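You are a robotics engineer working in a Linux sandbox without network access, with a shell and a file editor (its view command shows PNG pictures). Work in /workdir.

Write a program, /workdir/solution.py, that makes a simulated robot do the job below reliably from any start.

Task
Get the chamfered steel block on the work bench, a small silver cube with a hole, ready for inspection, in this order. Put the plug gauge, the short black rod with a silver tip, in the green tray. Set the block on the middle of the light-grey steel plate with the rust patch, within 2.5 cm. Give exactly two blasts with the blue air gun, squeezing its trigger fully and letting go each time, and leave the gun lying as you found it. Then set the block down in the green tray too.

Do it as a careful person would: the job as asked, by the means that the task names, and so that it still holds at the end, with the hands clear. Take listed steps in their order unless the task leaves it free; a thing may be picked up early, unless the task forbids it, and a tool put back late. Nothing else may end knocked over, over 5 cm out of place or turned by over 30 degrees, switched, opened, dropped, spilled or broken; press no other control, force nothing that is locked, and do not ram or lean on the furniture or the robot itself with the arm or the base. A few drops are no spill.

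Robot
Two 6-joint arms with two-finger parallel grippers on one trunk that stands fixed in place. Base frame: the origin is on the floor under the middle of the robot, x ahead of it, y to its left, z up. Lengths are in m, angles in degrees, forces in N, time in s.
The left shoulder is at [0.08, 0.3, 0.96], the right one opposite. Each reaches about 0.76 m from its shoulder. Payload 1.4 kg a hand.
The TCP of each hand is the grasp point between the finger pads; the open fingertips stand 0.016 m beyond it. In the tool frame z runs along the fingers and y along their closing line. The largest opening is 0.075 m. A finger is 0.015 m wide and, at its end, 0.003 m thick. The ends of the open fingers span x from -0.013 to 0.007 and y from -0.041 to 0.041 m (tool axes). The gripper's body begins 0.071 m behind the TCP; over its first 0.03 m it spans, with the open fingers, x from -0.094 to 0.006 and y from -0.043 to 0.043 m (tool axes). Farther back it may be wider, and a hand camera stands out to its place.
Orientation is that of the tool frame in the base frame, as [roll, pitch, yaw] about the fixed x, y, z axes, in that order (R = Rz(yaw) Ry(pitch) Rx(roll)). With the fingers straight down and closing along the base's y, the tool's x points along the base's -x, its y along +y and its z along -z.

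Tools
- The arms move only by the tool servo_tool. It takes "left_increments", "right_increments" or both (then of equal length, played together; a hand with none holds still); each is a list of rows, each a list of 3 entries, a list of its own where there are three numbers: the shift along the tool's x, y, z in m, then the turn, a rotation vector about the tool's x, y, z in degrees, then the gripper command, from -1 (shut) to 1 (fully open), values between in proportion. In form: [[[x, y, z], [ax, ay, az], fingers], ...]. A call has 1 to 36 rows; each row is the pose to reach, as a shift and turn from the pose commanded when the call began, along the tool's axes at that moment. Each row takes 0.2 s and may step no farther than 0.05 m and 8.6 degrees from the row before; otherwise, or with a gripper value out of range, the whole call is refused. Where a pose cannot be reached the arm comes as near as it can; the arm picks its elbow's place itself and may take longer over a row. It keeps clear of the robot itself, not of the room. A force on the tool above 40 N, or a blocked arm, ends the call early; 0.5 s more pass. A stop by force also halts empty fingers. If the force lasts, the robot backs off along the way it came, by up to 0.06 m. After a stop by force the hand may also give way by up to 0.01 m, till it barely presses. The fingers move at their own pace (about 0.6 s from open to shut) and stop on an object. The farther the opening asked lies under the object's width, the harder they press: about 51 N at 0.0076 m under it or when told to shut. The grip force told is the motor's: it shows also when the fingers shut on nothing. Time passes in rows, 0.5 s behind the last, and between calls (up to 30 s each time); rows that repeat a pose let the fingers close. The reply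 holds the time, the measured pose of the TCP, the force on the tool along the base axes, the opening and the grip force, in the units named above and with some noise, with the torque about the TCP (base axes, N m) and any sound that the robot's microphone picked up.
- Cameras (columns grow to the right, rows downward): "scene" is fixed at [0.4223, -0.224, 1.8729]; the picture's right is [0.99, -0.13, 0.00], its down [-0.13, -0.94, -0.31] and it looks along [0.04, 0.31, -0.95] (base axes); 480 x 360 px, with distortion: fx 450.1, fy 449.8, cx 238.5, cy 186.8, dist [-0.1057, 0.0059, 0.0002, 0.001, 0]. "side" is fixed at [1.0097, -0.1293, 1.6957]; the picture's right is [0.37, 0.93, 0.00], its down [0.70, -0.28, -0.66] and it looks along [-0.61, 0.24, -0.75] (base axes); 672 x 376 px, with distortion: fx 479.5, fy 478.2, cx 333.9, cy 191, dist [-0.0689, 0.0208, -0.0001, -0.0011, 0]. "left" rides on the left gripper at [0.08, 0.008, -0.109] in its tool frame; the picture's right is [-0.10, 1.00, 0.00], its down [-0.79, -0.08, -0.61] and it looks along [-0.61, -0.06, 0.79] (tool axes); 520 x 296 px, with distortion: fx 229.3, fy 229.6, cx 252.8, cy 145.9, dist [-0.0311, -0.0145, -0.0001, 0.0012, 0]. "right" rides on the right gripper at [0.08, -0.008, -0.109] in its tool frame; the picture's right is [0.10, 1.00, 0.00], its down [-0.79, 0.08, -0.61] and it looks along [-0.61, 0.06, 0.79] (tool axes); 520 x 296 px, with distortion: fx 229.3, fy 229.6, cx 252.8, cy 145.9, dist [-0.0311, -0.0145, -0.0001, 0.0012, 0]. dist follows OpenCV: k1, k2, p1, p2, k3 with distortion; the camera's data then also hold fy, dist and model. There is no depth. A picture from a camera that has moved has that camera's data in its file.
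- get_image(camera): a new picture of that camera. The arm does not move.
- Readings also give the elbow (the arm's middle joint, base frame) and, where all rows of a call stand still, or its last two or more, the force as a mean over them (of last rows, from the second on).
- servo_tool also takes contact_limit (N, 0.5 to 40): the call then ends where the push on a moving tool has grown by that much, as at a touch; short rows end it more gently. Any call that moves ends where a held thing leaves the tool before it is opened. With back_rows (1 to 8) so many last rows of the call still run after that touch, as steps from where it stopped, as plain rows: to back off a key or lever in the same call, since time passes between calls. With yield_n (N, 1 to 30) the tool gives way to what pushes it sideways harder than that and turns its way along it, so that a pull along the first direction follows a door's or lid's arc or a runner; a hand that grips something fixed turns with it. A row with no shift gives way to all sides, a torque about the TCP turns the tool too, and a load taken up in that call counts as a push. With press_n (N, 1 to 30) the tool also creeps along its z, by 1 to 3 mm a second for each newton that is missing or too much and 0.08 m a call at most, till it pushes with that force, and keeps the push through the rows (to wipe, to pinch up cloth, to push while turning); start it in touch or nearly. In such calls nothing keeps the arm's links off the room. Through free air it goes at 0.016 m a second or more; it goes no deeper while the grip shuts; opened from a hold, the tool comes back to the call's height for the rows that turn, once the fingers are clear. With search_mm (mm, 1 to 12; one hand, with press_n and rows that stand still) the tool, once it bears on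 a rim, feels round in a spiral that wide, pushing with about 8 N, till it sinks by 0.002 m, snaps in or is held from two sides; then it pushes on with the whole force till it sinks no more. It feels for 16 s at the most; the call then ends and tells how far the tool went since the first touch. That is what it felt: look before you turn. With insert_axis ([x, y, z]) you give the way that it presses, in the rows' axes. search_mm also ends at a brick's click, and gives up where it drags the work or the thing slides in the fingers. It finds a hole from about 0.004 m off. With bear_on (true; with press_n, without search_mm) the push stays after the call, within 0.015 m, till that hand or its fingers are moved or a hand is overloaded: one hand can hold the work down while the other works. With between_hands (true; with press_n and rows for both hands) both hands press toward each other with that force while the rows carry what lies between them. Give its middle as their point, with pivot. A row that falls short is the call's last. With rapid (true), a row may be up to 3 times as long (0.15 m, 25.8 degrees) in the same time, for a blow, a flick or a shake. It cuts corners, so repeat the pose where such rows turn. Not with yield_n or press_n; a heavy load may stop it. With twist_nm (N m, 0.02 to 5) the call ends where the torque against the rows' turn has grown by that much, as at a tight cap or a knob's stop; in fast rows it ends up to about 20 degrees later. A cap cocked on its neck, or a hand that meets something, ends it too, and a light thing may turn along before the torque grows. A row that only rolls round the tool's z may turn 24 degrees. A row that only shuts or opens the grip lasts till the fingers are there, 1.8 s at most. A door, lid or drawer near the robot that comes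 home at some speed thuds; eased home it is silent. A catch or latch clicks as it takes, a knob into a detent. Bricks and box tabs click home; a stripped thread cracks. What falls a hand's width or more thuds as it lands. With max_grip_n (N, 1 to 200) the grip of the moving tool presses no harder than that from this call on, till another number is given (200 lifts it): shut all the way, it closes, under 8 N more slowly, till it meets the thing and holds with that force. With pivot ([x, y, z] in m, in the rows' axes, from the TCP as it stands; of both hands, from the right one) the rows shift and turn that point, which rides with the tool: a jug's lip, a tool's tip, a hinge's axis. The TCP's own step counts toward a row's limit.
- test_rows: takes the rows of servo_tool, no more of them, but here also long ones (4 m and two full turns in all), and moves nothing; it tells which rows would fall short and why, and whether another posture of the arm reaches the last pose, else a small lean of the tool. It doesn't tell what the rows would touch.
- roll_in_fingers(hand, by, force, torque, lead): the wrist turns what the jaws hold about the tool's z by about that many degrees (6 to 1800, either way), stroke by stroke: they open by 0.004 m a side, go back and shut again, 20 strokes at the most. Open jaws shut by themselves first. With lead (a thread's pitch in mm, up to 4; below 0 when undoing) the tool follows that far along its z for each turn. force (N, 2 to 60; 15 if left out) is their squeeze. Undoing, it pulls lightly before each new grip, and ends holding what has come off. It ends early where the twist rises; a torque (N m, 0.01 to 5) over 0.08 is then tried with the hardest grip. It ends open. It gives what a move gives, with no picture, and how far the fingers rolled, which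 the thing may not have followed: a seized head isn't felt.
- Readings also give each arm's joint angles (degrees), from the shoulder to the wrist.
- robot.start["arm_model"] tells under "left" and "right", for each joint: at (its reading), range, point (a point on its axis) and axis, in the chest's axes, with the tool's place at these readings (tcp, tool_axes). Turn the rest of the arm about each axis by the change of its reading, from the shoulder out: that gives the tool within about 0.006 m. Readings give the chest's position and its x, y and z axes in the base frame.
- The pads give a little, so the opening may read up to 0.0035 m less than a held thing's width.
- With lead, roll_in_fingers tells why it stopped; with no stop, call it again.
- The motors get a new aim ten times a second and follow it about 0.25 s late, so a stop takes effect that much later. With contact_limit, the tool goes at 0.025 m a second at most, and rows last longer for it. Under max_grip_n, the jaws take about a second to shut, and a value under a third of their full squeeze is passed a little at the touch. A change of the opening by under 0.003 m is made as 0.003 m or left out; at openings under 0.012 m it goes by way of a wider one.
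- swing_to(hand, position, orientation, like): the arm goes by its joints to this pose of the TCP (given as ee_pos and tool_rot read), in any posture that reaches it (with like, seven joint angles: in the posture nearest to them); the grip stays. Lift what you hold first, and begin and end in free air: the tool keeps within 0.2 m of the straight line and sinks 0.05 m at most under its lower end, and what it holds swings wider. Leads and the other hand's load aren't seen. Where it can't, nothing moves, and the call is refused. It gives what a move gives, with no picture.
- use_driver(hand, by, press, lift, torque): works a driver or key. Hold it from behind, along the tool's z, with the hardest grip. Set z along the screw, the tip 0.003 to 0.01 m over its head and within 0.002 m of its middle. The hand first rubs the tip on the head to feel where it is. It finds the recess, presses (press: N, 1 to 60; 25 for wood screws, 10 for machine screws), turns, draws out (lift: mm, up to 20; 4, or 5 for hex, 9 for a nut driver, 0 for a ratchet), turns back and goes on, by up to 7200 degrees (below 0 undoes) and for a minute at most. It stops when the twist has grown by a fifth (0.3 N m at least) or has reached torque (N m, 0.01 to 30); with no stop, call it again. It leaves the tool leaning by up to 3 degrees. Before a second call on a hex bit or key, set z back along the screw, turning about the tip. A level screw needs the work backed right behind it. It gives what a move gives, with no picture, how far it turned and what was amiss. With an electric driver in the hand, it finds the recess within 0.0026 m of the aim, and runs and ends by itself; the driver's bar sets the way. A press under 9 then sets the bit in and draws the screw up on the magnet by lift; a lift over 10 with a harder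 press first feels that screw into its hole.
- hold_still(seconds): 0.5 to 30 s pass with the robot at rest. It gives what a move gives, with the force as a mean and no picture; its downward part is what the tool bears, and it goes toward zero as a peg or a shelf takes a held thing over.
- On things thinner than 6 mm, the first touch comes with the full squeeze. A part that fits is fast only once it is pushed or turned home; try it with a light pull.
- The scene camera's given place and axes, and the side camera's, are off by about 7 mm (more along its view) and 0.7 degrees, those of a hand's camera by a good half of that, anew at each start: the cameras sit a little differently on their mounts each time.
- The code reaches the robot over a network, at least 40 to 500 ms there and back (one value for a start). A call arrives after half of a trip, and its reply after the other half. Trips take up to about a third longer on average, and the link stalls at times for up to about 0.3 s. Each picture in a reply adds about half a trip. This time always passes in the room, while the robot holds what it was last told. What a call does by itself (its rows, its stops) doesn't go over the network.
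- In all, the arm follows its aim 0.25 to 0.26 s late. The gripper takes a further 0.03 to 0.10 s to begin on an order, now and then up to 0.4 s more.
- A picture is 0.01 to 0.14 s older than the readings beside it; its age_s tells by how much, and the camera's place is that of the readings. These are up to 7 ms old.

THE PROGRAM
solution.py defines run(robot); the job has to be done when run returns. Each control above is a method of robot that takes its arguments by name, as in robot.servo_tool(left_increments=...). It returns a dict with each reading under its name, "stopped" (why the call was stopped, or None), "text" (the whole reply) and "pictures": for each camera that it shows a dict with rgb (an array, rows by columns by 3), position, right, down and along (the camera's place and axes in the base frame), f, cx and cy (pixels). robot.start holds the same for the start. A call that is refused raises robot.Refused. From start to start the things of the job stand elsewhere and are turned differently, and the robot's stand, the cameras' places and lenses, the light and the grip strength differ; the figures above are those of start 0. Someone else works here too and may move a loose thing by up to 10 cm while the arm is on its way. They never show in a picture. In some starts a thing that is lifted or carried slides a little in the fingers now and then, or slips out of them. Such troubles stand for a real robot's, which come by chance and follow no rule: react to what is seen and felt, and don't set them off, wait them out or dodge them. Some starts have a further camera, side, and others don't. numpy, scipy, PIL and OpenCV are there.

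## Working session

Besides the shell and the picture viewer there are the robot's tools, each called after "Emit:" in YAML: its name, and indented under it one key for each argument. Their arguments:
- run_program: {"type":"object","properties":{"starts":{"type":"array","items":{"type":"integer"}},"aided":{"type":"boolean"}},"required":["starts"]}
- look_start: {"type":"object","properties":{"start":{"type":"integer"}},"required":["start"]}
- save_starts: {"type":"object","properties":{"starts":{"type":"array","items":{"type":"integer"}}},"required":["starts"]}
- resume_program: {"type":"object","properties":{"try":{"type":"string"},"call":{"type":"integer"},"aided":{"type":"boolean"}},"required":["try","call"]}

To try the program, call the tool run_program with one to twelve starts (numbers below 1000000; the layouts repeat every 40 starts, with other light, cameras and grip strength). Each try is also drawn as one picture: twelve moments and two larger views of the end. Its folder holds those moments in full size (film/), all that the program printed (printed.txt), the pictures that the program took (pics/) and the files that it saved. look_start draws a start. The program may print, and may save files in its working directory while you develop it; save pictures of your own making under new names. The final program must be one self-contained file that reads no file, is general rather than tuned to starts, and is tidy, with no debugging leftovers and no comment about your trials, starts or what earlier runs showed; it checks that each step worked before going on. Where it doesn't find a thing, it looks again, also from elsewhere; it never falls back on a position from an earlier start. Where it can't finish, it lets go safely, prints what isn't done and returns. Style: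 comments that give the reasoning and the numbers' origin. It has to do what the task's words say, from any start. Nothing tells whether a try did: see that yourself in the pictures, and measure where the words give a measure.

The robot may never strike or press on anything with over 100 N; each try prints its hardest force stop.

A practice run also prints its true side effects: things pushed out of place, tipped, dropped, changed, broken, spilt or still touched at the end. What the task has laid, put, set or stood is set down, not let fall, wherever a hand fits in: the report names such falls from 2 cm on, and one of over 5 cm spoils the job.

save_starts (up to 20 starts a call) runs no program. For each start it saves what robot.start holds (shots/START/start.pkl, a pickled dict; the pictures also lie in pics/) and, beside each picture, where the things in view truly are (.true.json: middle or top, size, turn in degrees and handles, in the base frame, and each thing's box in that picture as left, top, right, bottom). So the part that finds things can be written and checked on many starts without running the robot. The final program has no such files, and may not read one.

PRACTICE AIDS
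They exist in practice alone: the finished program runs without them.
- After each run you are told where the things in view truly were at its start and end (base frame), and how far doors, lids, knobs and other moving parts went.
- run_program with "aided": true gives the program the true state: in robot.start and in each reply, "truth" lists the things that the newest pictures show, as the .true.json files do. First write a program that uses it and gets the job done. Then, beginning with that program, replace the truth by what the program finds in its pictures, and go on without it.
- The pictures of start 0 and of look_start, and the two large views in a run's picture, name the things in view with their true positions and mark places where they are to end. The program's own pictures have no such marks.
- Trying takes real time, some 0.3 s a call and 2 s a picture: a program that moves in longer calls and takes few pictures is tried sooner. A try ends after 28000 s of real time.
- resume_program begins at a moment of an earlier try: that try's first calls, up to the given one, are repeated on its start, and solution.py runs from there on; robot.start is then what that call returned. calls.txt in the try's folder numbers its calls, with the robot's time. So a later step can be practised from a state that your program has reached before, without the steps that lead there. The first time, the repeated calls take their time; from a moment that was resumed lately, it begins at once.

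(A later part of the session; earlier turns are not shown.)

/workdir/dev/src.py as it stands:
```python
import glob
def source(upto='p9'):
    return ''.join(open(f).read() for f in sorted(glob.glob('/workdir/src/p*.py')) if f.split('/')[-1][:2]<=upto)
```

```bash
cd /workdir/src; cat p6*.py; cat ../dev/t_case.py ../dev/build.py ../dev/log.py ../dev/rep.py
```

```text
# ---------------------------------------------------------------------------------------------
# The job
# ---------------------------------------------------------------------------------------------

class Upset(Exception):
    """A step didn't go as planned. It is begun again after a fresh look."""


def unhindered(stopped):
    if stopped:
        raise Upset(stopped)


class Job:
    KINDS = (PLATE, TRAY, GUN, GAUGE, BLOCK)  # what may lie underneath is found first
    TRAVEL = BENCH + 0.13                     # an empty hand passes over the vice at this height
    # Outward turns of an arm from which its camera sees the bench, the middle of it first.
    LOOKOUTS = np.array([-32, -10, -50, 12]) * DEG

    def __init__(self, robot):
        self.robot = robot
        self.hands = [Hand(robot, side) for side in ("left", "right")]
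        self.scene = None
        self.things = {}
        self.backdrops = {}
        self.doubted = {}  # where things lay when they last seemed to have been moved
        self.missed = []   # poses at which a grasp has failed
        self.drags = self.spreads = self.blasts = 0

    def all_but(self, kind=None):
        return [thing for thing in self.things.values() if thing.kind is not kind]

    # Finding things

    def scene_view(self):
        view = View(self.robot.get_image(camera="scene")["pictures"]["scene"])
        for hand in self.hands:
            for solid in hand.solids():
                view.cover(view.clear, solid, 1)
        return view

    def hand_view(self, hand, outward):
        """A wide stretch of bench as a hand sees it, or None if it can't tell where it is."""
        hand.move(hand.posture(outward, 0.5, BENCH + 0.14, 35 * DEG))
        view, known = hand.look(self.scene, self.all_but())
        hand.park()
        return view if known else None

    def views(self):
        """Pictures to search in: from above, again with the arms farther back, then from the hands."""
        for outward in (20 * DEG, 50 * DEG):
            for hand in self.hands:
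                hand.park(outward)
            self.scene = self.scene_view()
            yield self.scene
        yield from filter(None, (self.hand_view(hand, outward) for outward in self.LOOKOUTS for hand in self.hands))

    def fit(self, view, thing):
        if thing.kind in (BLOCK, GAUGE):
            supports = [self.things[kind] for kind in self.KINDS[:self.KINDS.index(thing.kind)] if kind in self.things]
            for _ in range(2):  # if it lies higher than thought, it is nearer along the line of sight
                level, sight = thing.at[2], view.position - thing.at
                thing = rested(thing, supports)
                thing = refine(view, replace(thing, at=thing.at + sight * [1, 1, 0] * (thing.at[2] - level) / sight[2]))
            return thing
        return refine(view, thing)

    def find(self, view, kind):
        """Look for a thing where it was last, and then everywhere. Returns it, or None."""
        bonus = np.zeros_like(view.grey)
        if view is self.scene and kind in self.backdrops:
            bonus = 0.25 * self.backdrops[kind].presence(view)

        def likeness(fit):
            return fit.score * (two_toned(view, fit) if kind is GAUGE else 1)

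        def merit(fit):
            under = bonus[view.silhouette(fit)]
            return likeness(fit) + under.sum() / max(under.size, 1)

        last = self.things.get(kind)
        fits = [self.fit(view, last)] if last else []
        # From one picture to the next, the score of a thing at rest changes by less than 0.08.
        if not fits or likeness(fits[0]) < max(last.score, kind.least + 0.15) - 0.08:
            fits += [self.fit(view, guess) for guess in likely_places(view, kind, bonus)]
        return max([fit for fit in fits if likeness(fit) > kind.least], key=merit, default=None)

    def survey(self):
        """Draw the hands back and find all things anew."""
        missing = list(self.KINDS)
        for view in self.views():
            for thing in filter(None, (self.find(view, kind) for kind in tuple(missing))):
                missing.remove(thing.kind)
                self.things[thing.kind] = thing
                self.backdrops.setdefault(thing.kind, Backdrop(self.scene, thing)).update(self.scene, thing)
            if not missing:
                return
        self.things.pop(missing[0], None)
        raise Unfinished(f"the {missing[0].name} is nowhere to be seen")

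    def calibrate(self, hand):
        if not any(self.hand_view(hand, outward) for outward in self.LOOKOUTS):
            raise Unfinished(f"the {hand.side} hand doesn't recognise the bench")

    def confirm_from_above(self, thing):
        """Check that nobody has moved a thing since the last survey."""
        fit = refine(self.scene_view(), thing)
        if fit.score > 0.75 * thing.score and gap(fit, thing) < 0.004:
            return
        # If the last alarm turned out false, it is merely hard to see with the arm out.
        if thing.kind not in self.doubted or gap(self.doubted[thing.kind], thing) > 0.004:
            self.doubted[thing.kind] = thing
            raise Upset(f"the {thing.kind.name} isn't where it was")

    def confirm(self, hand, thing):
        """Check that a thing is still where the hand is heading.

        A steep hand sees the thing well but may hide it from the scene camera; a flat one sees
        little more than its side, but leaves it in view from above.
        """
        view, _ = hand.look(self.scene, self.all_but())
        fit = best_fit(view, thing, 0.012, 0.001, span(8 * DEG, 2 * DEG))
        if fit.score < 0.52 or gap(fit, thing) > 0.009:
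            self.confirm_from_above(thing)

    def rests(self, kind, target):
        if kind not in self.things or target not in self.things:
            return False
        thing, under = self.things[kind], self.things[target]
        if target is PLATE:  # 25 mm are allowed; the rest is left for the error of measuring
            return gap(thing, under) < 0.017
        return thing.at[2] < TRAY_FLOOR + MM and (abs(under.to_own(thing.vertices)[:, :2]) < TRAY_OUTSIDE).all()

    # Handling

    def come_to(self, hand, pose, thing, opening=OPEN):
        """Bring the hand to a pose by a thing. The last stretch goes one way only, since the
        joints' friction throws the hand off by up to a centimetre whenever they turn back."""
        hover = pose.backed(APPROACH)
        unhindered(hand.move(hover.at_height(max(self.TRAVEL, hover.at[2] + 0.02))))
        for back in (APPROACH, 0.04):
            unhindered(hand.move(pose.backed(back), speed=0.1))
            self.confirm(hand, thing)
        if opening < OPEN:
            hand.set_fingers(opening)
        for back in (0.022, 0.010, 0, 0, 0):
            goal = pose.backed(back)
            if np.linalg.norm(hand.pose.at - goal.at) > 0.004 or hand.pose.angle_to(goal) > 1.5 * DEG:
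                unhindered(hand.move(goal, speed=0.05))
            # In free air, friction holds the hand 15 mm above its command at the most.
            if hand.sag < -0.025 and hand.pose.at[2] > pose.at[2] + 0.006:
                self.missed.append(pose)
                raise Upset("the fingers came down on something")

    def carry(self, plan, thing):
        hand, target = plan.hand, plan.target
        self.come_to(hand, plan.grasp, thing, plan.opening)
        hand.set_fingers(0)
        # The gauge's tip is 5 mm thinner than its handle; a leaning block is up to 14 mm wider.
        if not -0.009 < hand.opening - thing.kind.width < (0.016 if thing.kind is BLOCK else 0.004):
            self.missed.append(plan.grasp)
            raise Upset(f"the fingers didn't close on the {thing.kind.name}")
        hold = hand.pose.at[2] - thing.foot[2]
        placed = carried(hand.pose, thing, plan.spot, plan.swing)
        self.bring_over(hand, placed, hold, thing.kind)
        # The target may have been moved meanwhile, by up to 10 cm. As the arm now hides part of
        # it, only a clear outline well off the old place is believed.
        found = self.find(self.scene_view(), target.kind)
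        if found and found.score > 0.7 and 0.012 < gap(found, target) < 0.12:
            self.things[target.kind] = found
            placed = placed.shifted(found.at - target.at)
            self.bring_over(hand, placed, hold, thing.kind)
        unhindered(hand.move(placed.shifted(0.008 * UP), speed=0.05))
        self.things[thing.kind] = replace(thing, at=plan.spot, yaw=thing.yaw + plan.swing)
        unhindered(hand.bear_down(placed, 0.012))
        hand.relax()
        hand.set_fingers(min(hand.opening + RELEASE, OPEN))

    def bring_over(self, hand, goal, hold, kind):
        height = carrying_height(hand, goal, hold, self.all_but(kind))
        unhindered(hand.rise(hand.pose.at_height(height)))
        unhindered(hand.move(goal.at_height(height)))
        unhindered(hand.settle(goal.at_height(height), within=0.012))

    def drag(self, hand, pose, way):
        """Draw the block along the bench with one fingertip on its top."""
        self.come_to(hand, pose.shifted(0.012 * UP), self.things[BLOCK])
        self.drags += 1
        unhindered(hand.bear_down(pose, 0.045))
        pressed = hand.pose
        count = int(np.linalg.norm(way) / 0.012) + 1
        for piece in range(1, count + 1):
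            unhindered(hand.move(pressed.shifted(way * piece / count), speed=0.03))
            if hand.pose.at[2] < pressed.at[2] - 0.005:  # the finger is sliding over the edge
                break
        hand.relax()

    def spread(self, hand, pose):
        """Ease plate and tray apart, by a centimetre or so each, with the backs of the fingers."""
        self.come_to(hand, pose, self.things[GAUGE], opening=0)
        self.spreads += 1
        for opening in (0.025, 0.035, 0.045, 0.025):
            hand.set_fingers(opening)

    def withdraw(self, hand):
        """Set down what the hand may still hold, and go straight up, so that the fingers don't
        scrape along what they have let go."""
        if hand.fingers == -1:
            if hand.opening > 0.008:
                hand.bear_down(hand.pose, 0.014)
                hand.relax()
            hand.set_fingers(min(hand.opening + RELEASE, OPEN))
        if hand.pose.at[2] < BENCH + 0.09:
            hand.rise(hand.pose.shifted(0.045 * UP))
        if hand.fingers < 1:
            hand.set_fingers(OPEN)

    # Steps

    def block_spot(self):
        """Where in the tray the block will best be set down."""
        hand = min(self.hands, key=lambda hand: np.linalg.norm(hand.linkage.base - self.things[TRAY].at))
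        at = self.things[PLATE].to_map([0, 0, PLATE.height])
        plan = plan_transfer(self.hands, Thing(BLOCK, at, hand.bearing(at)), self.things[TRAY], self.all_but(GAUGE))
        return plan.spot if plan else None

    def put(self, kind, target):
        """Take a thing to the target, or first make that possible."""
        thing, plate, tray = self.things[kind], self.things[PLATE], self.things[TRAY]
        keep_free = self.block_spot() if kind is GAUGE else None
        plan = plan_transfer(self.hands, thing, self.things[target], self.all_but(), self.missed, keep_free)
        if not plan and target is TRAY and not self.rests(kind, PLATE):  # the other hand may pass it on
            plan = plan_transfer(self.hands, thing, plate, self.all_but(), self.missed)
        # A plan costs 1 to 4 where there is ample room and reach.
        cost, on_bench = plan.cost if plan else np.inf, thing.at[2] < TRAY_FLOOR
        if on_bench and kind is BLOCK and (not plan or (cost > 7 and self.drags < 3)):
            way_out = plan_drag(self.hands, thing, self.all_but(BLOCK))
            if way_out:
                return self.drag(*way_out)
        if on_bench and kind is GAUGE and cost > 5 and self.spreads < 2:
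            way_out = plan_spread(self.hands, thing, plate, tray, self.all_but())
            if way_out:
                return self.spread(*way_out)
        if not plan:
            raise Unfinished(f"no hand can take the {kind.name} to the {target.name}")
        return self.carry(plan, thing)

    def blow(self):
        plan = plan_squeeze(self.hands, self.things[GUN], self.all_but())
        if not plan:
            raise Unfinished("no hand can get at the air gun's trigger")
        hand, pose = plan
        self.come_to(hand, pose, self.things[GUN])
        self.confirm_from_above(self.things[BLOCK])
        while self.blasts < 2:
            # The trigger clicks at the end of its travel. Handle and trigger together then
            # measure about 37 mm here, against 53 mm at rest and 24 mm for the handle alone.
            squeezed = "click" in hand.set_fingers(0) or 0.031 < hand.opening < 0.041
            if squeezed:
                self.blasts += 1
                # The squeeze pulls the soft arm aside. Unless that is undone while the gun is
                # held, each blast leaves the gun about 7 mm and 4 degrees off its place.
                hand.settle(pose)
            hand.set_fingers(OPEN)
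            if not squeezed:
                raise Upset("the trigger didn't go home")
        # The trigger's spring throws the handle against its finger, which would rub the gun round
        # on the way up. Half of the 22 mm that the fingers have to spare takes it clear.
        hand.settle(pose.shifted(-0.010 * pose.axes[:, 1]))

    def steps_left(self):
        """What the last survey shows still to be done, in order, each with the way to do it."""
        blown = self.blasts >= 2
        steps = [("plug gauge into the tray", self.rests(GAUGE, TRAY), partial(self.put, GAUGE, TRAY)),
                 ("block onto the plate", blown or self.rests(BLOCK, PLATE), partial(self.put, BLOCK, PLATE)),
                 ("two blasts", blown, self.blow),
                 ("block into the tray", blown and self.rests(BLOCK, TRAY), partial(self.put, BLOCK, TRAY))]
        return {name: step for name, done, step in steps if not done}

    def do(self):
        self.survey()
        for hand in self.hands:
            self.calibrate(hand)
        for _ in range(24):  # six goes for each step
            steps = list(self.steps_left().values())
            if not steps:
                return
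            try:
                steps[0]()
            except (Upset, self.robot.Refused) as upset:
                print("Looking again:", upset)
            for hand in self.hands:
                self.withdraw(hand)
            self.survey()
        if self.steps_left():
            raise Unfinished("too many goes have failed")

    def stand_clear(self):
        for hand in self.hands:
            with suppress(self.robot.Refused):
                self.withdraw(hand)
                hand.park()


def run(robot):
    job = Job(robot)
    try:
        job.do()
    except (Unfinished, robot.Refused) as why:
        job.stand_clear()
        print(f"Stopped, because {why}. Not done: {', '.join(job.steps_left()) or 'the last check'}.")
    else:
        print("Done: the plug gauge and the block are in the tray, and two blasts were given.")
"""t_case.py run picture x y z yaw kind : score of a thing near a place in a scene picture"""
import sys,json,glob
from src import source
exec(source('p9'))
from PIL import Image
def pic(f):
    p=json.load(open(f[:-4]+'.json')); p['rgb']=np.array(Image.open(f).convert('RGB')); return p
ims=[]
for a in sys.argv[1:]:
    run,n,x,y,z,yaw,k=a.split(','); k=globals()[k]
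    f=sorted(glob.glob(f'/workdir/runs/{run}/pics/*_scene.png'))[int(n)]; v=View(pic(f))
    t=refine(v,Thing(k,np.array([x,y,z],float)/1000,float(yaw)*DEG)); print(f[-13:],(t.at*1000).round(),round(t.yaw/DEG),round(t.score,2),k is GAUGE and round(two_toned(v,t),2),[(round(gap(c,t)*1000),round(wrap(c.yaw-t.yaw)/DEG)) for c in likely_places(v,k,0*v.grey)])
    K=5; cc=v.project(t.at); M=np.array([[K,0,170-K*cc[0]],[0,K,120-K*cc[1]]])
    im=cv2.warpAffine(v.rgb,M,(340,240),flags=cv2.INTER_CUBIC)[...,::-1].copy(); raw=im.copy()
    for look,pts,_ in outline(v,t):
        for q in v.project(pts)@M[:,:2].T+M[:,2]: cv2.circle(im,np.round(q).astype(int),1,(0,0,255))
    ims.append(np.vstack([raw,im]))
cv2.imwrite('o.png',np.hstack(ims))
import sys
from src import source
open('/workdir/solution.py','w').write(source(sys.argv[2] if len(sys.argv)>2 else 'p4')+open(sys.argv[1]).read() if len(sys.argv)>1 else source())


# ---- dev logging
np.set_printoptions(suppress=True,linewidth=200)
_log=open('log.txt','w')
def L(*a): print(*a,file=_log,flush=True)
def _st(h):
    p=h.pose
    return f"{h.side[0]} t{h.reply['t']:.1f} at {(p.at*1000).round(1)} tilt {np.arccos(-p.axes[2,2])/DEG:.1f} lead {((h.aim.at-h.read.at)*1000).round(0)} op {h.opening*1000:.1f} {h.reply.get('stopped') or ''}{' OUT' if 'out of reach' in h.reply.get('text','') else ''}"
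def _wrap(cls,name,post):
    f=getattr(cls,name)
    def g(self,*a,**k):
        try: r=f(self,*a,**k)
        except (Upset,Unfinished) as e:
            L('!!',name,e); raise
        post(self,r,*a,**k); return r
    setattr(cls,name,g)
def _txt(h):
    t=h.reply['text']; m=re.findall(r'[^\n]*(?:sound|hear|hiss|thud|click)[^\n]*',t)
    return ' '.join(m)[:200]
_wrap(Hand,'move',lambda h,r,*p,**k:L('  move',_st(h),'err',((h.pose.at-p[-1].at)*1000).round(1),f'{h.pose.angle_to(p[-1])/DEG:.1f}'))
_wrap(Hand,'drive',lambda h,r,*p,**k:_txt(h) and L('  SOUND',_txt(h)))
_wrap(Hand,'set_fingers',lambda h,r,o:L(' fingers',o,_st(h),h.reply[h.side+'_grip_force'],_txt(h)))
_wrap(Hand,'bear_down',lambda h,r,p,d:L(' down',_st(h),'dz %.1f'%((h.pose.at[2]-p.at[2])*1000)))
_look=Hand.look
def _l(h,*a,**k):
    b=h.pose; r=_look(h,*a,**k); L(' look',r[1],((h.pose.at-b.at)*1000).round(1),h.mount_shift*1000); return r
Hand.look=_l
def _th(t): return f"{t.kind.name} {(t.at*1000).round(0)} {t.yaw/DEG:.0f} s{t.score:.2f}"+(f" lean{np.arccos(t.lean[2,2])/DEG:.0f}" if t.lean[2,2]<.999 else "")
_wrap(Job,'survey',lambda j,r:L('SURVEY',' | '.join(_th(t) for t in j.things.values())))
_bf=best_fit
def best_fit(view,thing,reach,*a):
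    f=_bf(view,thing,reach,*a)
    if reach>.01: L(' fit',thing.kind.name,((f.at-thing.at)*1000).round(1),f'{(f.yaw-thing.yaw)/DEG:.0f} s{f.score:.2f}')
    return f
_pt=plan_transfer
def plan_transfer(hands,thing,target,*a):
    p=_pt(hands,thing,target,*a)
    L('PLAN',thing.kind.name,target.kind.name,p and f"{p.hand.side} cost {p.cost:.1f} tilt {np.arccos(-p.grasp.axes[2,2])/DEG:.0f} grasp {((p.grasp.at-thing.at)*1000).round(0)} spot {(target.to_own(p.spot)*1000).round(0)} swing {wrap(p.swing)/DEG:.0f} open {p.opening*1000:.0f}")
    return p
_pd=plan_drag
def plan_drag(*a):
    p=_pd(*a); L('DRAG',p and f"{p[0].side} tilt {np.arccos(-p[1].axes[2,2])/DEG:.0f} xz {p[1].axes[:,0].round(2)} way {(p[2]*1000).round(0)}"); return p
_ps=plan_squeeze
def plan_squeeze(hands,gun,*a):
    p=_ps(hands,gun,*a); L('GUN',p and f"{p[0].side} tilt {np.arccos(-p[1].axes[2,2])/DEG:.0f} head {wrap(np.arctan2(p[1].axes[1,2],p[1].axes[0,2])-gun.yaw)/DEG:.0f}"); return p
_sp=plan_spread
def plan_spread(hands,gauge,*a):
    p=_sp(hands,gauge,*a); L('SPREAD',p and f"{p[0].side} tilt {np.arccos(-p[1].axes[2,2])/DEG:.0f} at {((p[1].at-gauge.at)*1000).round()}"); return p
_fd=Job.find
def _find(j,v,k):
    f=_fd(j,v,k)
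    if v is not j.scene: L(' FIND',k.name,f and _th(f),'gap %.0f'%(gap(f,j.things[k])*1000) if f and k in j.things else '')
    return f
Job.find=_find
_rf=Job.confirm_from_above
def _cfa(j,t):
    import builtins
    global refine
    r0=refine
    def r1(v,t):
        f=r0(v,t); L(' above',t.kind.name,f'{f.score/t.score:.2f} gap {gap(f,t)*1000:.0f}'); return f
    refine=r1
    try: _rf(j,t)
    finally: refine=r0
Job.confirm_from_above=_cfa
for _n_ in ('put','blow'): _wrap(Job,_n_,lambda *a,**k:None)
"""short digest of runs: python3 rep.py first [last]"""
import sys,glob,re
a=int(sys.argv[1]); b=int(sys.argv[2]) if len(sys.argv)>2 else 9999
for d in sorted(glob.glob('/workdir/runs/*_start*'),key=lambda d:int(d.split('/')[-1].split('_')[0])):
    n=int(d.split('/')[-1].split('_')[0])
    if not a<=n<=b: continue
    try: Ls=open(d+'/log.txt').read().splitlines()
    except OSError: print(d,'no log'); continue
    o=[]; gun=[]
    for i,l in enumerate(Ls):
        l=l.strip()
        if l.startswith('PLAN'):
            if l.startswith('PLAN block tray') and Ls[i+1].startswith('PLAN plug'): continue
            m=re.match(r'PLAN (\w+).* (\w+) (left|right) cost (\S+) tilt (\d+)',l)
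            o.append(f'[{m[1][0]}>{m[2][0]} {m[3][0]} c{m[4]} t{m[5]}]' if m else '[NONE]')
        elif l.startswith(('DRAG','GUN','SPREAD')): o.append('['+l+']')
        elif l.startswith('!!'): o.append(l[:90])
        elif l.startswith('above'): o.append('ab'+l.split()[-3]+'/'+l.split()[-1])
        elif l.startswith('FIND'): o.append('F'+(re.search(r' s(\d\.\d+)',l)[1]+'/'+l.split()[-1] if 'None' not in l else 'none'))
        elif l.startswith('look False'): o.append('LOOKFAIL')
        elif l.startswith('fit'): o.append(re.search(r's(\d\.\d+)',l)[1])
        elif l.startswith('fingers 0 '): o.append('op'+re.search(r'op (\S+)',l)[1])
        elif l.startswith('down'): o.append('dz'+l.split('dz ')[1])
        elif l.startswith('SOUND'): o.append('<'+l[13:30]+'>')
        elif l.startswith('SURVEY'):
            m=re.search(r'air gun \[(.*?)\] (\S+)',l); gun.append(m[2])
    print(d.split('/')[-1],' '.join(o),'gunyaw',gun[:1],gun[-1:])
```

```bash
cd /workdir/dev; python3 build.py log.py p9; wc -l ../solution.py
```

```text
1469 ../solution.py
```

Emit:
run_program:
  starts: [53,56,58,59,60,62,63,66]

```text
start 53: the program ran to its end; ended at 198 s after 136 calls; force stops 0; side effects: none; picture: runs/025_start53/film.png
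truly, at the start (base frame, m): plug gauge middle [0.51, 0.0, 0.925], turned 180.0 degrees; green tray middle [0.554, 0.2, 0.914], turned -180.0 degrees; chamfered steel block middle [0.611, -0.121, 0.918], turned -59.0 degrees; steel plate middle [0.51, 0.0, 0.908], turned -90.0 degrees; blue air gun trigger middle [0.536, -0.18, 0.91], turned to -0.0 degrees (shut 0.0, open 14.0); green tray top [0.554, 0.2, 0.902], turned 179.0 degrees; scrap tin middle [0.49, 0.48, 0.93], turned -180.0 degrees; air blow gun middle [0.503, -0.195, 0.911], turned -4.0 degrees; steel slug middle [0.49, 0.499, 0.908], turned -180.0 degrees; steel slug middle [0.509, 0.48, 0.908], turned 180.0 degrees; wire brush middle [0.58, 0.66, 0.92], turned -100.0 degrees; vice jaw middle [0.738, 0.36, 0.943], slid to 0.0 (shut -0.03, open 0.052)
truly, at the end (base frame, m): plug gauge middle [0.607, 0.155, 0.912], turned 175.0 degrees; green tray middle [0.554, 0.2, 0.914], turned -180.0 degrees; chamfered steel block middle [0.503, 0.163, 0.922], turned -17.0 degrees; steel plate middle [0.51, 0.0, 0.908], turned -90.0 degrees; blue air gun trigger middle [0.537, -0.182, 0.91], turned to -0.0 degrees (shut 0.0, open 14.0); green tray top [0.554, 0.2, 0.902], turned 179.0 degrees; scrap tin middle [0.49, 0.48, 0.93], turned -180.0 degrees; steel slug middle [0.509, 0.48, 0.908], turned 180.0 degrees; air blow gun middle [0.502, -0.192, 0.911], turned -12.0 degrees; wire brush middle [0.58, 0.66, 0.92], turned -100.0 degrees; vice jaw middle [0.738, 0.36, 0.943], slid to 0.0 (shut -0.03, open 0.052)
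truly, parts that move: blue air gun trigger turns from 0 (shut) to 14 (open) degrees: -0 at the start, -0 to 14 on the way, -0 at the end; vice jaw slides from -30 (shut) to 52 (open) mm: 0 at the start, 0 to 0 on the way, 0 at the end; vice crank turns from 0 (shut) to 360 (open) degrees: 0 at the start, 0 to 0 on the way, 0 at the end
Done: the plug gauge and the block are in the tray, and two blasts were given.

start 56: the program ran to its end; ended at 230 s after 138 calls; force stops 0; side effects: none; picture: runs/025_start56/film.png
truly, at the start (base frame, m): plug gauge middle [0.51, 0.0, 0.925], turned 180.0 degrees; green tray middle [0.56, 0.175, 0.914], turned -180.0 degrees; chamfered steel block middle [0.529, -0.115, 0.918], turned -5.0 degrees; steel plate middle [0.51, 0.0, 0.908], turned -90.0 degrees; blue air gun trigger middle [0.536, -0.18, 0.91], turned to -0.0 degrees (shut 0.0, open 14.0); green tray top [0.56, 0.175, 0.902], turned 179.0 degrees; steel slug middle [0.471, 0.48, 0.908], turned 180.0 degrees; steel slug middle [0.49, 0.461, 0.908], turned 180.0 degrees; air blow gun middle [0.503, -0.195, 0.911], turned -4.0 degrees; scrap tin middle [0.49, 0.48, 0.93], turned -180.0 degrees; steel slug middle [0.49, 0.499, 0.908], turned -180.0 degrees; steel slug middle [0.509, 0.48, 0.908], turned 180.0 degrees; wire brush middle [0.58, 0.66, 0.92], turned -100.0 degrees; vice jaw middle [0.738, 0.36, 0.943], slid to 0.0 (shut -0.03, open 0.052)
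truly, at the end (base frame, m): plug gauge middle [0.608, 0.195, 0.912], turned 169.0 degrees; green tray middle [0.56, 0.175, 0.914], turned -180.0 degrees; chamfered steel block middle [0.518, 0.14, 0.922], turned -18.0 degrees; steel plate middle [0.51, 0.0, 0.908], turned -90.0 degrees; blue air gun trigger middle [0.532, -0.183, 0.91], turned to -0.0 degrees (shut 0.0, open 14.0); green tray top [0.56, 0.175, 0.902], turned 179.0 degrees; steel slug middle [0.471, 0.48, 0.908], turned 180.0 degrees; scrap tin middle [0.49, 0.48, 0.93], turned -180.0 degrees; steel slug middle [0.49, 0.461, 0.908], turned 180.0 degrees; steel slug middle [0.49, 0.499, 0.908], turned -180.0 degrees; steel slug middle [0.509, 0.48, 0.908], turned 180.0 degrees; air blow gun middle [0.498, -0.195, 0.911], turned -8.0 degrees; wire brush middle [0.58, 0.66, 0.92], turned -100.0 degrees; vice jaw middle [0.738, 0.36, 0.943], slid to 0.0 (shut -0.03, open 0.052)
truly, parts that move: blue air gun trigger turns from 0 (shut) to 14 (open) degrees: -0 at the start, -0 to 14 on the way, -0 at the end; vice jaw slides from -30 (shut) to 52 (open) mm: 0 at the start, 0 to 0 on the way, 0 at the end; vice crank turns from 0 (shut) to 360 (open) degrees: 0 at the start, 0 to 0 on the way, 0 at the end
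Done: the plug gauge and the block are in the tray, and two blasts were given.

start 58: the program ran to its end; ended at 210 s after 142 calls; force stops 0; side effects: none; picture: runs/025_start58/film.png
truly, at the start (base frame, m): plug gauge middle [0.56, 0.0, 0.925], turned 180.0 degrees; green tray middle [0.655, 0.195, 0.914], turned 171.0 degrees; chamfered steel block middle [0.533, -0.102, 0.918], turned -120.0 degrees; steel plate middle [0.56, 0.0, 0.908], turned -90.0 degrees; blue air gun trigger middle [0.586, -0.18, 0.91], turned to -0.0 degrees (shut 0.0, open 14.0); green tray top [0.655, 0.195, 0.902], turned 170.0 degrees; steel slug middle [0.54, 0.461, 0.908], turned 180.0 degrees; air blow gun middle [0.553, -0.195, 0.911], turned -4.0 degrees; steel slug middle [0.521, 0.48, 0.908], turned 180.0 degrees; scrap tin middle [0.54, 0.48, 0.93], turned -180.0 degrees; steel slug middle [0.559, 0.48, 0.908], turned 180.0 degrees; steel slug middle [0.54, 0.499, 0.908], turned -180.0 degrees; vice jaw middle [0.788, 0.36, 0.943], slid to 0.0 (shut -0.03, open 0.052); wire brush middle [0.63, 0.66, 0.92], turned -100.0 degrees
truly, at the end (base frame, m): plug gauge middle [0.663, 0.251, 0.912], turned 175.0 degrees; green tray middle [0.655, 0.195, 0.914], turned 171.0 degrees; chamfered steel block middle [0.598, 0.17, 0.922], turned -103.0 degrees; steel plate middle [0.56, 0.0, 0.908], turned -90.0 degrees; blue air gun trigger middle [0.581, -0.182, 0.91], turned to -0.0 degrees (shut 0.0, open 14.0); green tray top [0.655, 0.195, 0.902], turned 170.0 degrees; steel slug middle [0.521, 0.48, 0.908], turned 180.0 degrees; scrap tin middle [0.54, 0.48, 0.93], turned -180.0 degrees; steel slug middle [0.54, 0.461, 0.908], turned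 180.0 degrees; steel slug middle [0.54, 0.499, 0.908], turned -180.0 degrees; steel slug middle [0.559, 0.48, 0.908], turned 180.0 degrees; air blow gun middle [0.547, -0.195, 0.911], turned -6.0 degrees; wire brush middle [0.63, 0.66, 0.92], turned -100.0 degrees
truly, parts that move: blue air gun trigger turns from 0 (shut) to 14 (open) degrees: -0 at the start, -0 to 14 on the way, -0 at the end; vice jaw slides from -30 (shut) to 52 (open) mm: 0 at the start, 0 to 0 on the way, 0 at the end; vice crank turns from 0 (shut) to 360 (open) degrees: 0 at the start, 0 to 0 on the way, 0 at the end
Done: the plug gauge and the block are in the tray, and two blasts were given.

start 59: the program ran to its end; ended at 214 s after 142 calls; force stops 0; side effects: none; picture: runs/025_start59/film.png
truly, at the start (base frame, m): plug gauge middle [0.51, 0.0, 0.925], turned 180.0 degrees; green tray middle [0.508, 0.227, 0.914], turned -87.0 degrees; chamfered steel block middle [0.681, -0.146, 0.918], turned -91.0 degrees; steel plate middle [0.51, 0.0, 0.908], turned -90.0 degrees; blue air gun trigger middle [0.536, -0.18, 0.91], turned to -0.0 degrees (shut 0.0, open 14.0); green tray top [0.508, 0.227, 0.902], turned -88.0 degrees; steel slug middle [0.471, 0.48, 0.908], turned 180.0 degrees; air blow gun middle [0.503, -0.194, 0.911], turned -5.0 degrees; scrap tin middle [0.49, 0.48, 0.93], turned -180.0 degrees; steel slug middle [0.49, 0.499, 0.908], turned -180.0 degrees; steel slug middle [0.509, 0.48, 0.908], turned 180.0 degrees; wire brush middle [0.58, 0.66, 0.92], turned -100.0 degrees; vice jaw middle [0.738, 0.36, 0.943], slid to 0.0 (shut -0.03, open 0.052)
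truly, at the end (base frame, m): plug gauge middle [0.507, 0.276, 0.912], turned 179.0 degrees; green tray middle [0.508, 0.227, 0.914], turned -87.0 degrees; chamfered steel block middle [0.519, 0.161, 0.922], turned -15.0 degrees; steel plate middle [0.51, 0.0, 0.908], turned -90.0 degrees; blue air gun trigger middle [0.533, -0.186, 0.91], turned to -0.0 degrees (shut 0.0, open 14.0); green tray top [0.508, 0.227, 0.902], turned -88.0 degrees; scrap tin middle [0.49, 0.48, 0.93], turned -180.0 degrees; steel slug middle [0.49, 0.499, 0.908], turned -180.0 degrees; steel slug middle [0.509, 0.48, 0.908], turned 180.0 degrees; air blow gun middle [0.498, -0.196, 0.911], turned -12.0 degrees; wire brush middle [0.58, 0.66, 0.92], turned -100.0 degrees; vice jaw middle [0.738, 0.36, 0.943], slid to 0.0 (shut -0.03, open 0.052)
truly, parts that move: blue air gun trigger turns from 0 (shut) to 14 (open) degrees: -0 at the start, -0 to 14 on the way, -0 at the end; vice jaw slides from -30 (shut) to 52 (open) mm: 0 at the start, 0 to 0 on the way, 0 at the end; vice crank turns from 0 (shut) to 360 (open) degrees: 0 at the start, 0 to 0 on the way, 0 at the end
Done: the plug gauge and the block are in the tray, and two blasts were given.

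start 60: the program ran to its end; ended at 456 s after 252 calls; force stops 0; side effects: none; picture: runs/025_start60/film.png
truly, at the start (base frame, m): plug gauge middle [0.51, -0.05, 0.925], turned 180.0 degrees; green tray middle [0.627, 0.138, 0.914], turned 174.0 degrees; chamfered steel block middle [0.65, -0.121, 0.918], turned -57.0 degrees; steel plate middle [0.51, -0.05, 0.908], turned -90.0 degrees; blue air gun trigger middle [0.536, -0.23, 0.91], turned to -0.0 degrees (shut 0.0, open 14.0); green tray top [0.627, 0.138, 0.902], turned 174.0 degrees; steel slug middle [0.471, 0.43, 0.908], turned 180.0 degrees; steel slug middle [0.49, 0.411, 0.908], turned 180.0 degrees; scrap tin middle [0.49, 0.43, 0.93], turned -180.0 degrees; steel slug middle [0.49, 0.449, 0.908], turned -180.0 degrees; steel slug middle [0.509, 0.43, 0.908], turned 180.0 degrees; air blow gun middle [0.503, -0.245, 0.911], turned -4.0 degrees; wire brush middle [0.58, 0.61, 0.92], turned -100.0 degrees; vice jaw middle [0.738, 0.31, 0.943], slid to 0.0 (shut -0.03, open 0.052)
truly, at the end (base frame, m): plug gauge middle [0.66, 0.152, 0.912], turned 154.0 degrees; green tray middle [0.627, 0.139, 0.914], turned 174.0 degrees; chamfered steel block middle [0.56, 0.119, 0.922], turned -59.0 degrees; steel plate middle [0.509, -0.05, 0.908], turned -90.0 degrees; blue air gun trigger middle [0.532, -0.231, 0.91], turned to -0.0 degrees (shut 0.0, open 14.0); green tray top [0.627, 0.139, 0.902], turned 173.0 degrees; steel slug middle [0.471, 0.43, 0.908], turned 180.0 degrees; scrap tin middle [0.49, 0.43, 0.93], turned -180.0 degrees; steel slug middle [0.49, 0.449, 0.908], turned -180.0 degrees; steel slug middle [0.49, 0.411, 0.908], turned 180.0 degrees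; steel slug middle [0.509, 0.43, 0.908], turned 180.0 degrees; air blow gun middle [0.498, -0.243, 0.911], turned -7.0 degrees; wire brush middle [0.58, 0.61, 0.92], turned -100.0 degrees; vice jaw middle [0.738, 0.31, 0.943], slid to 0.0 (shut -0.03, open 0.052)
truly, parts that move: blue air gun trigger turns from 0 (shut) to 14 (open) degrees: -0 at the start, -0 to 14 on the way, -0 at the end; vice jaw slides from -30 (shut) to 52 (open) mm: 0 at the start, 0 to 0 on the way, 0 at the end; vice crank turns from 0 (shut) to 360 (open) degrees: 0 at the start, 0 to 0 on the way, 0 at the end
Looking again: the plug gauge isn't where it was
Looking again: stopped in row 5 (left hand): the held thing left the tool; the commanded pose is now the measured one
Looking again: the block isn't where it was
Looking again: stopped in row 1 (right hand): the held thing left the tool; the commanded pose is now the measured one
Looking again: the block isn't where it was
Done: the plug gauge and the block are in the tray, and two blasts were given.

start 62: the program ran to its end; ended at 194 s after 139 calls; force stops 0; side effects: none; picture: runs/025_start62/film.png
truly, at the start (base frame, m): plug gauge middle [0.51, 0.0, 0.925], turned 180.0 degrees; green tray middle [0.56, 0.175, 0.914], turned -180.0 degrees; chamfered steel block middle [0.62, -0.126, 0.918], turned -153.0 degrees; steel plate middle [0.51, 0.0, 0.908], turned -90.0 degrees; blue air gun trigger middle [0.536, -0.18, 0.91], turned to -0.0 degrees (shut 0.0, open 14.0); green tray top [0.56, 0.175, 0.902], turned 179.0 degrees; steel slug middle [0.471, 0.48, 0.908], turned 180.0 degrees; steel slug middle [0.49, 0.461, 0.908], turned 180.0 degrees; air blow gun middle [0.503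, -0.195, 0.911], turned -4.0 degrees; scrap tin middle [0.49, 0.48, 0.93], turned -180.0 degrees; wire brush middle [0.58, 0.66, 0.92], turned -100.0 degrees; vice jaw middle [0.738, 0.36, 0.943], slid to 0.0 (shut -0.03, open 0.052)
truly, at the end (base frame, m): plug gauge middle [0.603, 0.197, 0.912], turned 169.0 degrees; green tray middle [0.56, 0.175, 0.914], turned 180.0 degrees; chamfered steel block middle [0.513, 0.144, 0.922], turned -109.0 degrees; steel plate middle [0.51, 0.0, 0.908], turned -90.0 degrees; blue air gun trigger middle [0.535, -0.182, 0.91], turned to -0.0 degrees (shut 0.0, open 14.0); green tray top [0.56, 0.175, 0.902], turned 179.0 degrees; steel slug middle [0.471, 0.48, 0.908], turned 180.0 degrees; scrap tin middle [0.49, 0.48, 0.93], turned -180.0 degrees; steel slug middle [0.49, 0.461, 0.908], turned 180.0 degrees; air blow gun middle [0.5, -0.191, 0.911], turned -13.0 degrees; wire brush middle [0.58, 0.66, 0.92], turned -100.0 degrees; vice jaw middle [0.738, 0.36, 0.943], slid to 0.0 (shut -0.03, open 0.052)
truly, parts that move: blue air gun trigger turns from 0 (shut) to 14 (open) degrees: -0 at the start, -0 to 14 on the way, -0 at the end; vice jaw slides from -30 (shut) to 52 (open) mm: 0 at the start, 0 to 0 on the way, 0 at the end; vice crank turns from 0 (shut) to 360 (open) degrees: 0 at the start, 0 to 0 on the way, 0 at the end
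Done: the plug gauge and the block are in the tray, and two blasts were given.

start 63: the program ran to its end; ended at 228 s after 141 calls; force stops 0; side effects: none; picture: runs/025_start63/film.png
truly, at the start (base frame, m): plug gauge middle [0.51, -0.05, 0.925], turned 180.0 degrees; green tray middle [0.536, 0.146, 0.914], turned 5.0 degrees; chamfered steel block middle [0.474, -0.162, 0.918], turned -116.0 degrees; steel plate middle [0.51, -0.05, 0.908], turned -90.0 degrees; blue air gun trigger middle [0.536, -0.23, 0.91], turned to -0.0 degrees (shut 0.0, open 14.0); green tray top [0.536, 0.146, 0.902], turned 4.0 degrees; steel slug middle [0.471, 0.43, 0.908], turned 180.0 degrees; scrap tin middle [0.49, 0.43, 0.93], turned -180.0 degrees; air blow gun middle [0.503, -0.245, 0.911], turned -4.0 degrees; wire brush middle [0.58, 0.61, 0.92], turned -100.0 degrees; vice jaw middle [0.738, 0.31, 0.943], slid to 0.0 (shut -0.03, open 0.052)
truly, at the end (base frame, m): plug gauge middle [0.586, 0.167, 0.912], turned 165.0 degrees; green tray middle [0.536, 0.146, 0.914], turned 5.0 degrees; chamfered steel block middle [0.494, 0.105, 0.922], turned -114.0 degrees; steel plate middle [0.51, -0.05, 0.908], turned -90.0 degrees; blue air gun trigger middle [0.532, -0.23, 0.91], turned to -0.0 degrees (shut 0.0, open 14.0); green tray top [0.536, 0.146, 0.902], turned 4.0 degrees; steel slug middle [0.471, 0.43, 0.908], turned 180.0 degrees; scrap tin middle [0.49, 0.43, 0.93], turned -180.0 degrees; air blow gun middle [0.498, -0.241, 0.911], turned -11.0 degrees; wire brush middle [0.58, 0.61, 0.92], turned -100.0 degrees; vice jaw middle [0.738, 0.31, 0.943], slid to 0.0 (shut -0.03, open 0.052)
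truly, parts that move: blue air gun trigger turns from 0 (shut) to 14 (open) degrees: -0 at the start, -0 to 14 on the way, -0 at the end; vice jaw slides from -30 (shut) to 52 (open) mm: 0 at the start, 0 to 0 on the way, 0 at the end; vice crank turns from 0 (shut) to 360 (open) degrees: 0 at the start, 0 to 0 on the way, 0 at the end
Done: the plug gauge and the block are in the tray, and two blasts were given.

start 66: the program ran to its end; ended at 276 s after 180 calls; force stops 0; side effects: none; picture: runs/025_start66/film.png
truly, at the start (base frame, m): plug gauge middle [0.51, -0.05, 0.925], turned 180.0 degrees; green tray middle [0.551, 0.146, 0.914], turned 1.0 degrees; chamfered steel block middle [0.671, -0.196, 0.918], turned 120.0 degrees; steel plate middle [0.51, -0.05, 0.908], turned -90.0 degrees; blue air gun trigger middle [0.547, -0.245, 0.91], turned to -0.0 degrees (shut 0.0, open 14.0); green tray top [0.551, 0.146, 0.902], turned 0.0 degrees; steel slug middle [0.471, 0.43, 0.908], turned 180.0 degrees; steel slug middle [0.49, 0.411, 0.908], turned 180.0 degrees; scrap tin middle [0.49, 0.43, 0.93], turned -180.0 degrees; steel slug middle [0.49, 0.449, 0.908], turned -180.0 degrees; air blow gun middle [0.511, -0.243, 0.911], turned -30.0 degrees; steel slug middle [0.509, 0.43, 0.908], turned 180.0 degrees; wire brush middle [0.58, 0.61, 0.92], turned -100.0 degrees; vice jaw middle [0.738, 0.31, 0.943], slid to 0.0 (shut -0.03, open 0.052)
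truly, at the end (base frame, m): plug gauge middle [0.599, 0.103, 0.912], turned 169.0 degrees; green tray middle [0.551, 0.146, 0.914], turned 1.0 degrees; chamfered steel block middle [0.495, 0.114, 0.922], turned 156.0 degrees; steel plate middle [0.51, -0.05, 0.908], turned -90.0 degrees; blue air gun trigger middle [0.538, -0.246, 0.91], turned to -0.0 degrees (shut 0.0, open 14.0); green tray top [0.551, 0.146, 0.902], turned 0.0 degrees; steel slug middle [0.471, 0.43, 0.908], turned 180.0 degrees; scrap tin middle [0.49, 0.43, 0.93], turned -180.0 degrees; steel slug middle [0.49, 0.411, 0.908], turned 180.0 degrees; steel slug middle [0.49, 0.449, 0.908], turned -180.0 degrees; steel slug middle [0.509, 0.43, 0.908], turned 180.0 degrees; air blow gun middle [0.502, -0.25, 0.911], turned -21.0 degrees; wire brush middle [0.58, 0.61, 0.92], turned -100.0 degrees; vice jaw middle [0.738, 0.31, 0.943], slid to 0.0 (shut -0.03, open 0.052)
truly, parts that move: blue air gun trigger turns from 0 (shut) to 14 (open) degrees: -0 at the start, -0 to 14 on the way, -0 at the end; vice jaw slides from -30 (shut) to 52 (open) mm: 0 at the start, 0 to 0 on the way, 0 at the end; vice crank turns from 0 (shut) to 360 (open) degrees: 0 at the start, 0 to 0 on the way, 0 at the end
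Looking again: the block isn't where it was
Done: the plug gauge and the block are in the tray, and two blasts were given.
```

```bash
cd /workdir/dev; python3 rep.py 25; ls ../runs/025_start60 ../runs/025_start60/film; grep -c . ../runs/025_start60/log.txt; grep -h SURVEY ../runs/025_start60/log.txt | sed 's/air gun[^|]*|//'
```

```text
025_start63 [p>t l c1.3 t40] 0.74 0.73 op14.8 F0.78/6 dz-0.0 [b>p r c0.0 t30] 0.77 0.73 op41.7 F0.87/1 dz0.5 [GUN right tilt 30 head 35] 0.74 0.71 ab1.00/0 <click> op37.1 <click> op37.8 [b>t l c0.9 t35] 0.74 0.64 op41.7 F0.77/3 dz-0.7 gunyaw ['354'] ['346']
025_start56 [p>t l c1.1 t30] 0.80 0.83 op15.0 F0.56/1 dz-1.3 [b>p r c0.1 t30] 0.72 0.64 op41.8 Fnone dz-0.5 [GUN right tilt 30 head 35] 0.74 0.71 ab1.00/0 <click> op36.7 <click> op37.2 [b>t l c0.7 t30] 0.83 0.77 op41.8 F0.71/2 dz-2.1 gunyaw ['356'] ['350']
025_start59 [p>t l c1.4 t30] 0.81 0.82 op16.8 F0.70/2 dz-3.6 [b>p r c0.9 t44] 0.66 0.64 op41.8 F0.86/1 dz3.3 [GUN right tilt 30 head 35] 0.72 0.69 ab0.98/1 <click> op36.7 <click> op38.0 [b>t l c0.9 t35] 0.82 0.70 op42.0 F0.73/1 dz-1.3 gunyaw ['354'] ['346']
025_start62 [p>t l c1.1 t30] 0.82 0.81 op16.8 F0.81/1 dz-1.0 [b>p r c1.0 t35] 0.79 0.74 op41.9 F0.85/0 dz1.7 [GUN right tilt 30 head 35] 0.72 0.66 ab1.00/1 <click> op37.8 <click> op38.1 [b>t l c0.7 t30] 0.85 0.81 op41.8 F0.84/1 dz-1.1 gunyaw ['357'] ['345']
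025_start53 [p>t l c1.1 t30] 0.81 0.81 op14.6 Fnone dz0.7 [b>p r c0.4 t35] 0.70 0.66 op41.9 F0.69/46 dz1.1 [GUN right tilt 30 head 35] 0.73 0.70 ab0.97/0 <click> op37.9 <click> op38.1 [b>t l c0.8 t30] 0.76 0.68 op42.0 F0.62/3 dz-2.6 gunyaw ['355'] ['346']
025_start58 [p>t l c1.6 t40] 0.75 0.77 op14.6 F0.76/2 dz-1.4 [b>p r c0.3 t40] 0.72 0.69 op41.8 F0.90/0 dz0.3 [GUN right tilt 35 head 35] 0.72 0.65 ab0.99/1 <click> op37.7 <click> op37.7 [b>t l c1.1 t40] 0.73 0.58 op41.8 F0.74/2 dz2.6 gunyaw ['354'] ['352']
025_start60 [p>t l c1.5 t40] 0.20 ab0.34/14 !! put the plug gauge isn't where it was [p>t l c1.5 t40] 0.70 0.63 op16.9 F0.63/2 dz-1.4 [b>p r c0.5 t44] 0.57 0.53 op41.8 Fnone dz-1.5 [GUN right tilt 30 head 35] 0.73 0.71 ab1.01/0 <click> op36.2 <click> op37.3 [b>t l c0.9 t35] 0.66 0.59 op41.9 !! put stopped in row 5 (left hand): the held thing left the tool; the commanded pose is n Fnone Fnone Fnone F0.60/10 [b>t r c2.2 t48] 0.44 ab0.76/0 LOOKFAIL 0.57 ab0.16/11 !! put the block isn't where it was [b>t r c2.5 t52] 0.48 ab1.04/1 LOOKFAIL 0.50 ab0.37/4 op41.9 !! put stopped in row 1 (right hand): the held thing left the tool; the commanded pose is  [b>t r c2.4 t52] 0.46 ab0.95/1 LOOKFAIL 0.33 ab0.51/3 !! put the block isn't where it was [b>t r c2.3 t52] 0.46 ab1.02/1 LOOKFAIL 0.36 ab0.47/5 op41.9 F0.71/9 dz1.2 gunyaw ['355'] ['351']
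025_start66 [p>t l c1.3 t40] 0.73 0.75 op14.7 F0.83/1 dz-0.3 [b>p r c1.6 t44] 0.09 ab0.28/7 !! put the block isn't where it was [b>p r c7.2 t58] [DRAG right tilt 64 xz [-0.21  0.93 -0.31] way [-49. -10.  -0.]] 0.76 0.77 dz2.5 [b>p r c2.8 t52] 0.72 0.47 ab0.76/2 op42.0 F0.88/0 dz5.8 [GUN right tilt 30 head 35] 0.68 0.61 ab1.00/1 <click> op35.3 <click> op36.4 [b>t l c0.9 t35] 0.82 0.76 op42.0 F0.84/1 dz1.5 gunyaw ['332'] ['337']
../runs/025_start60:
calls.txt
film
film.png
log.txt
pics
printed.txt
solution.py

../runs/025_start60/film:
00_0s.png
01_39s.png
02_79s.png
03_113s.png
04_150s.png
05_206s.png
06_243s.png
07_311s.png
08_365s.png
09_398s.png
10_432s.png
11_456s.png
244
SURVEY plate [506. -66. 900.] -0 s0.81 |  plug gauge [505. -66. 916.] -1 s0.87 | block [ 642. -136.  900.] 34 s0.84 | tray [622. 120. 900.] 174 s0.59
SURVEY plate [505. -66. 900.] -0 s0.80 |  plug gauge [485. -90. 916.] -5 s0.84 | block [ 642. -136.  900.] 34 s0.85 | tray [622. 119. 900.] 174 s0.59
SURVEY plate [506. -66. 900.] -0 s0.81 |  plug gauge [652. 130. 904.] -24 s0.91 | block [ 642. -136.  900.] 34 s0.85 | tray [622. 119. 900.] 174 s0.60
SURVEY plate [505. -66. 900.] -0 s0.81 |  plug gauge [651. 130. 904.] -24 s0.92 | block [511. -65. 916.] 48 s0.78 | tray [622. 119. 900.] 175 s0.57
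SURVEY plate [505. -66. 900.] -0 s0.80 |  plug gauge [652. 130. 904.] -26 s0.91 | block [511. -65. 916.] 48 s0.79 | tray [622. 120. 900.] 174 s0.59
SURVEY plate [505. -66. 900.] -0 s0.79 |  plug gauge [652. 128. 904.] -23 s0.90 | block [536.  -4. 908.] -5 s0.77 lean24 | tray [613. 124. 900.] 174 s0.60
SURVEY plate [505. -66. 900.] -0 s0.79 |  plug gauge [652. 129. 904.] -24 s0.90 | block [536.  -8. 911.] -6 s0.75 lean29 | tray [622. 120. 900.] 175 s0.56
SURVEY plate [505. -66. 900.] -0 s0.78 |  plug gauge [652. 130. 904.] -24 s0.89 | block [535. -10. 911.] -3 s0.71 lean31 | tray [621. 121. 900.] 175 s0.56
SURVEY plate [505. -66. 900.] -0 s0.79 |  plug gauge [651. 131. 904.] -26 s0.91 | block [535. -10. 911.] -3 s0.71 lean31 | tray [622. 121. 900.] 174 s0.56
SURVEY plate [505. -66. 900.] -0 s0.82 |  plug gauge [653. 133. 904.] -26 s0.89 | block [553. 101. 904.] -59 s0.72 | tray [622. 120. 900.] 174 s0.58
```

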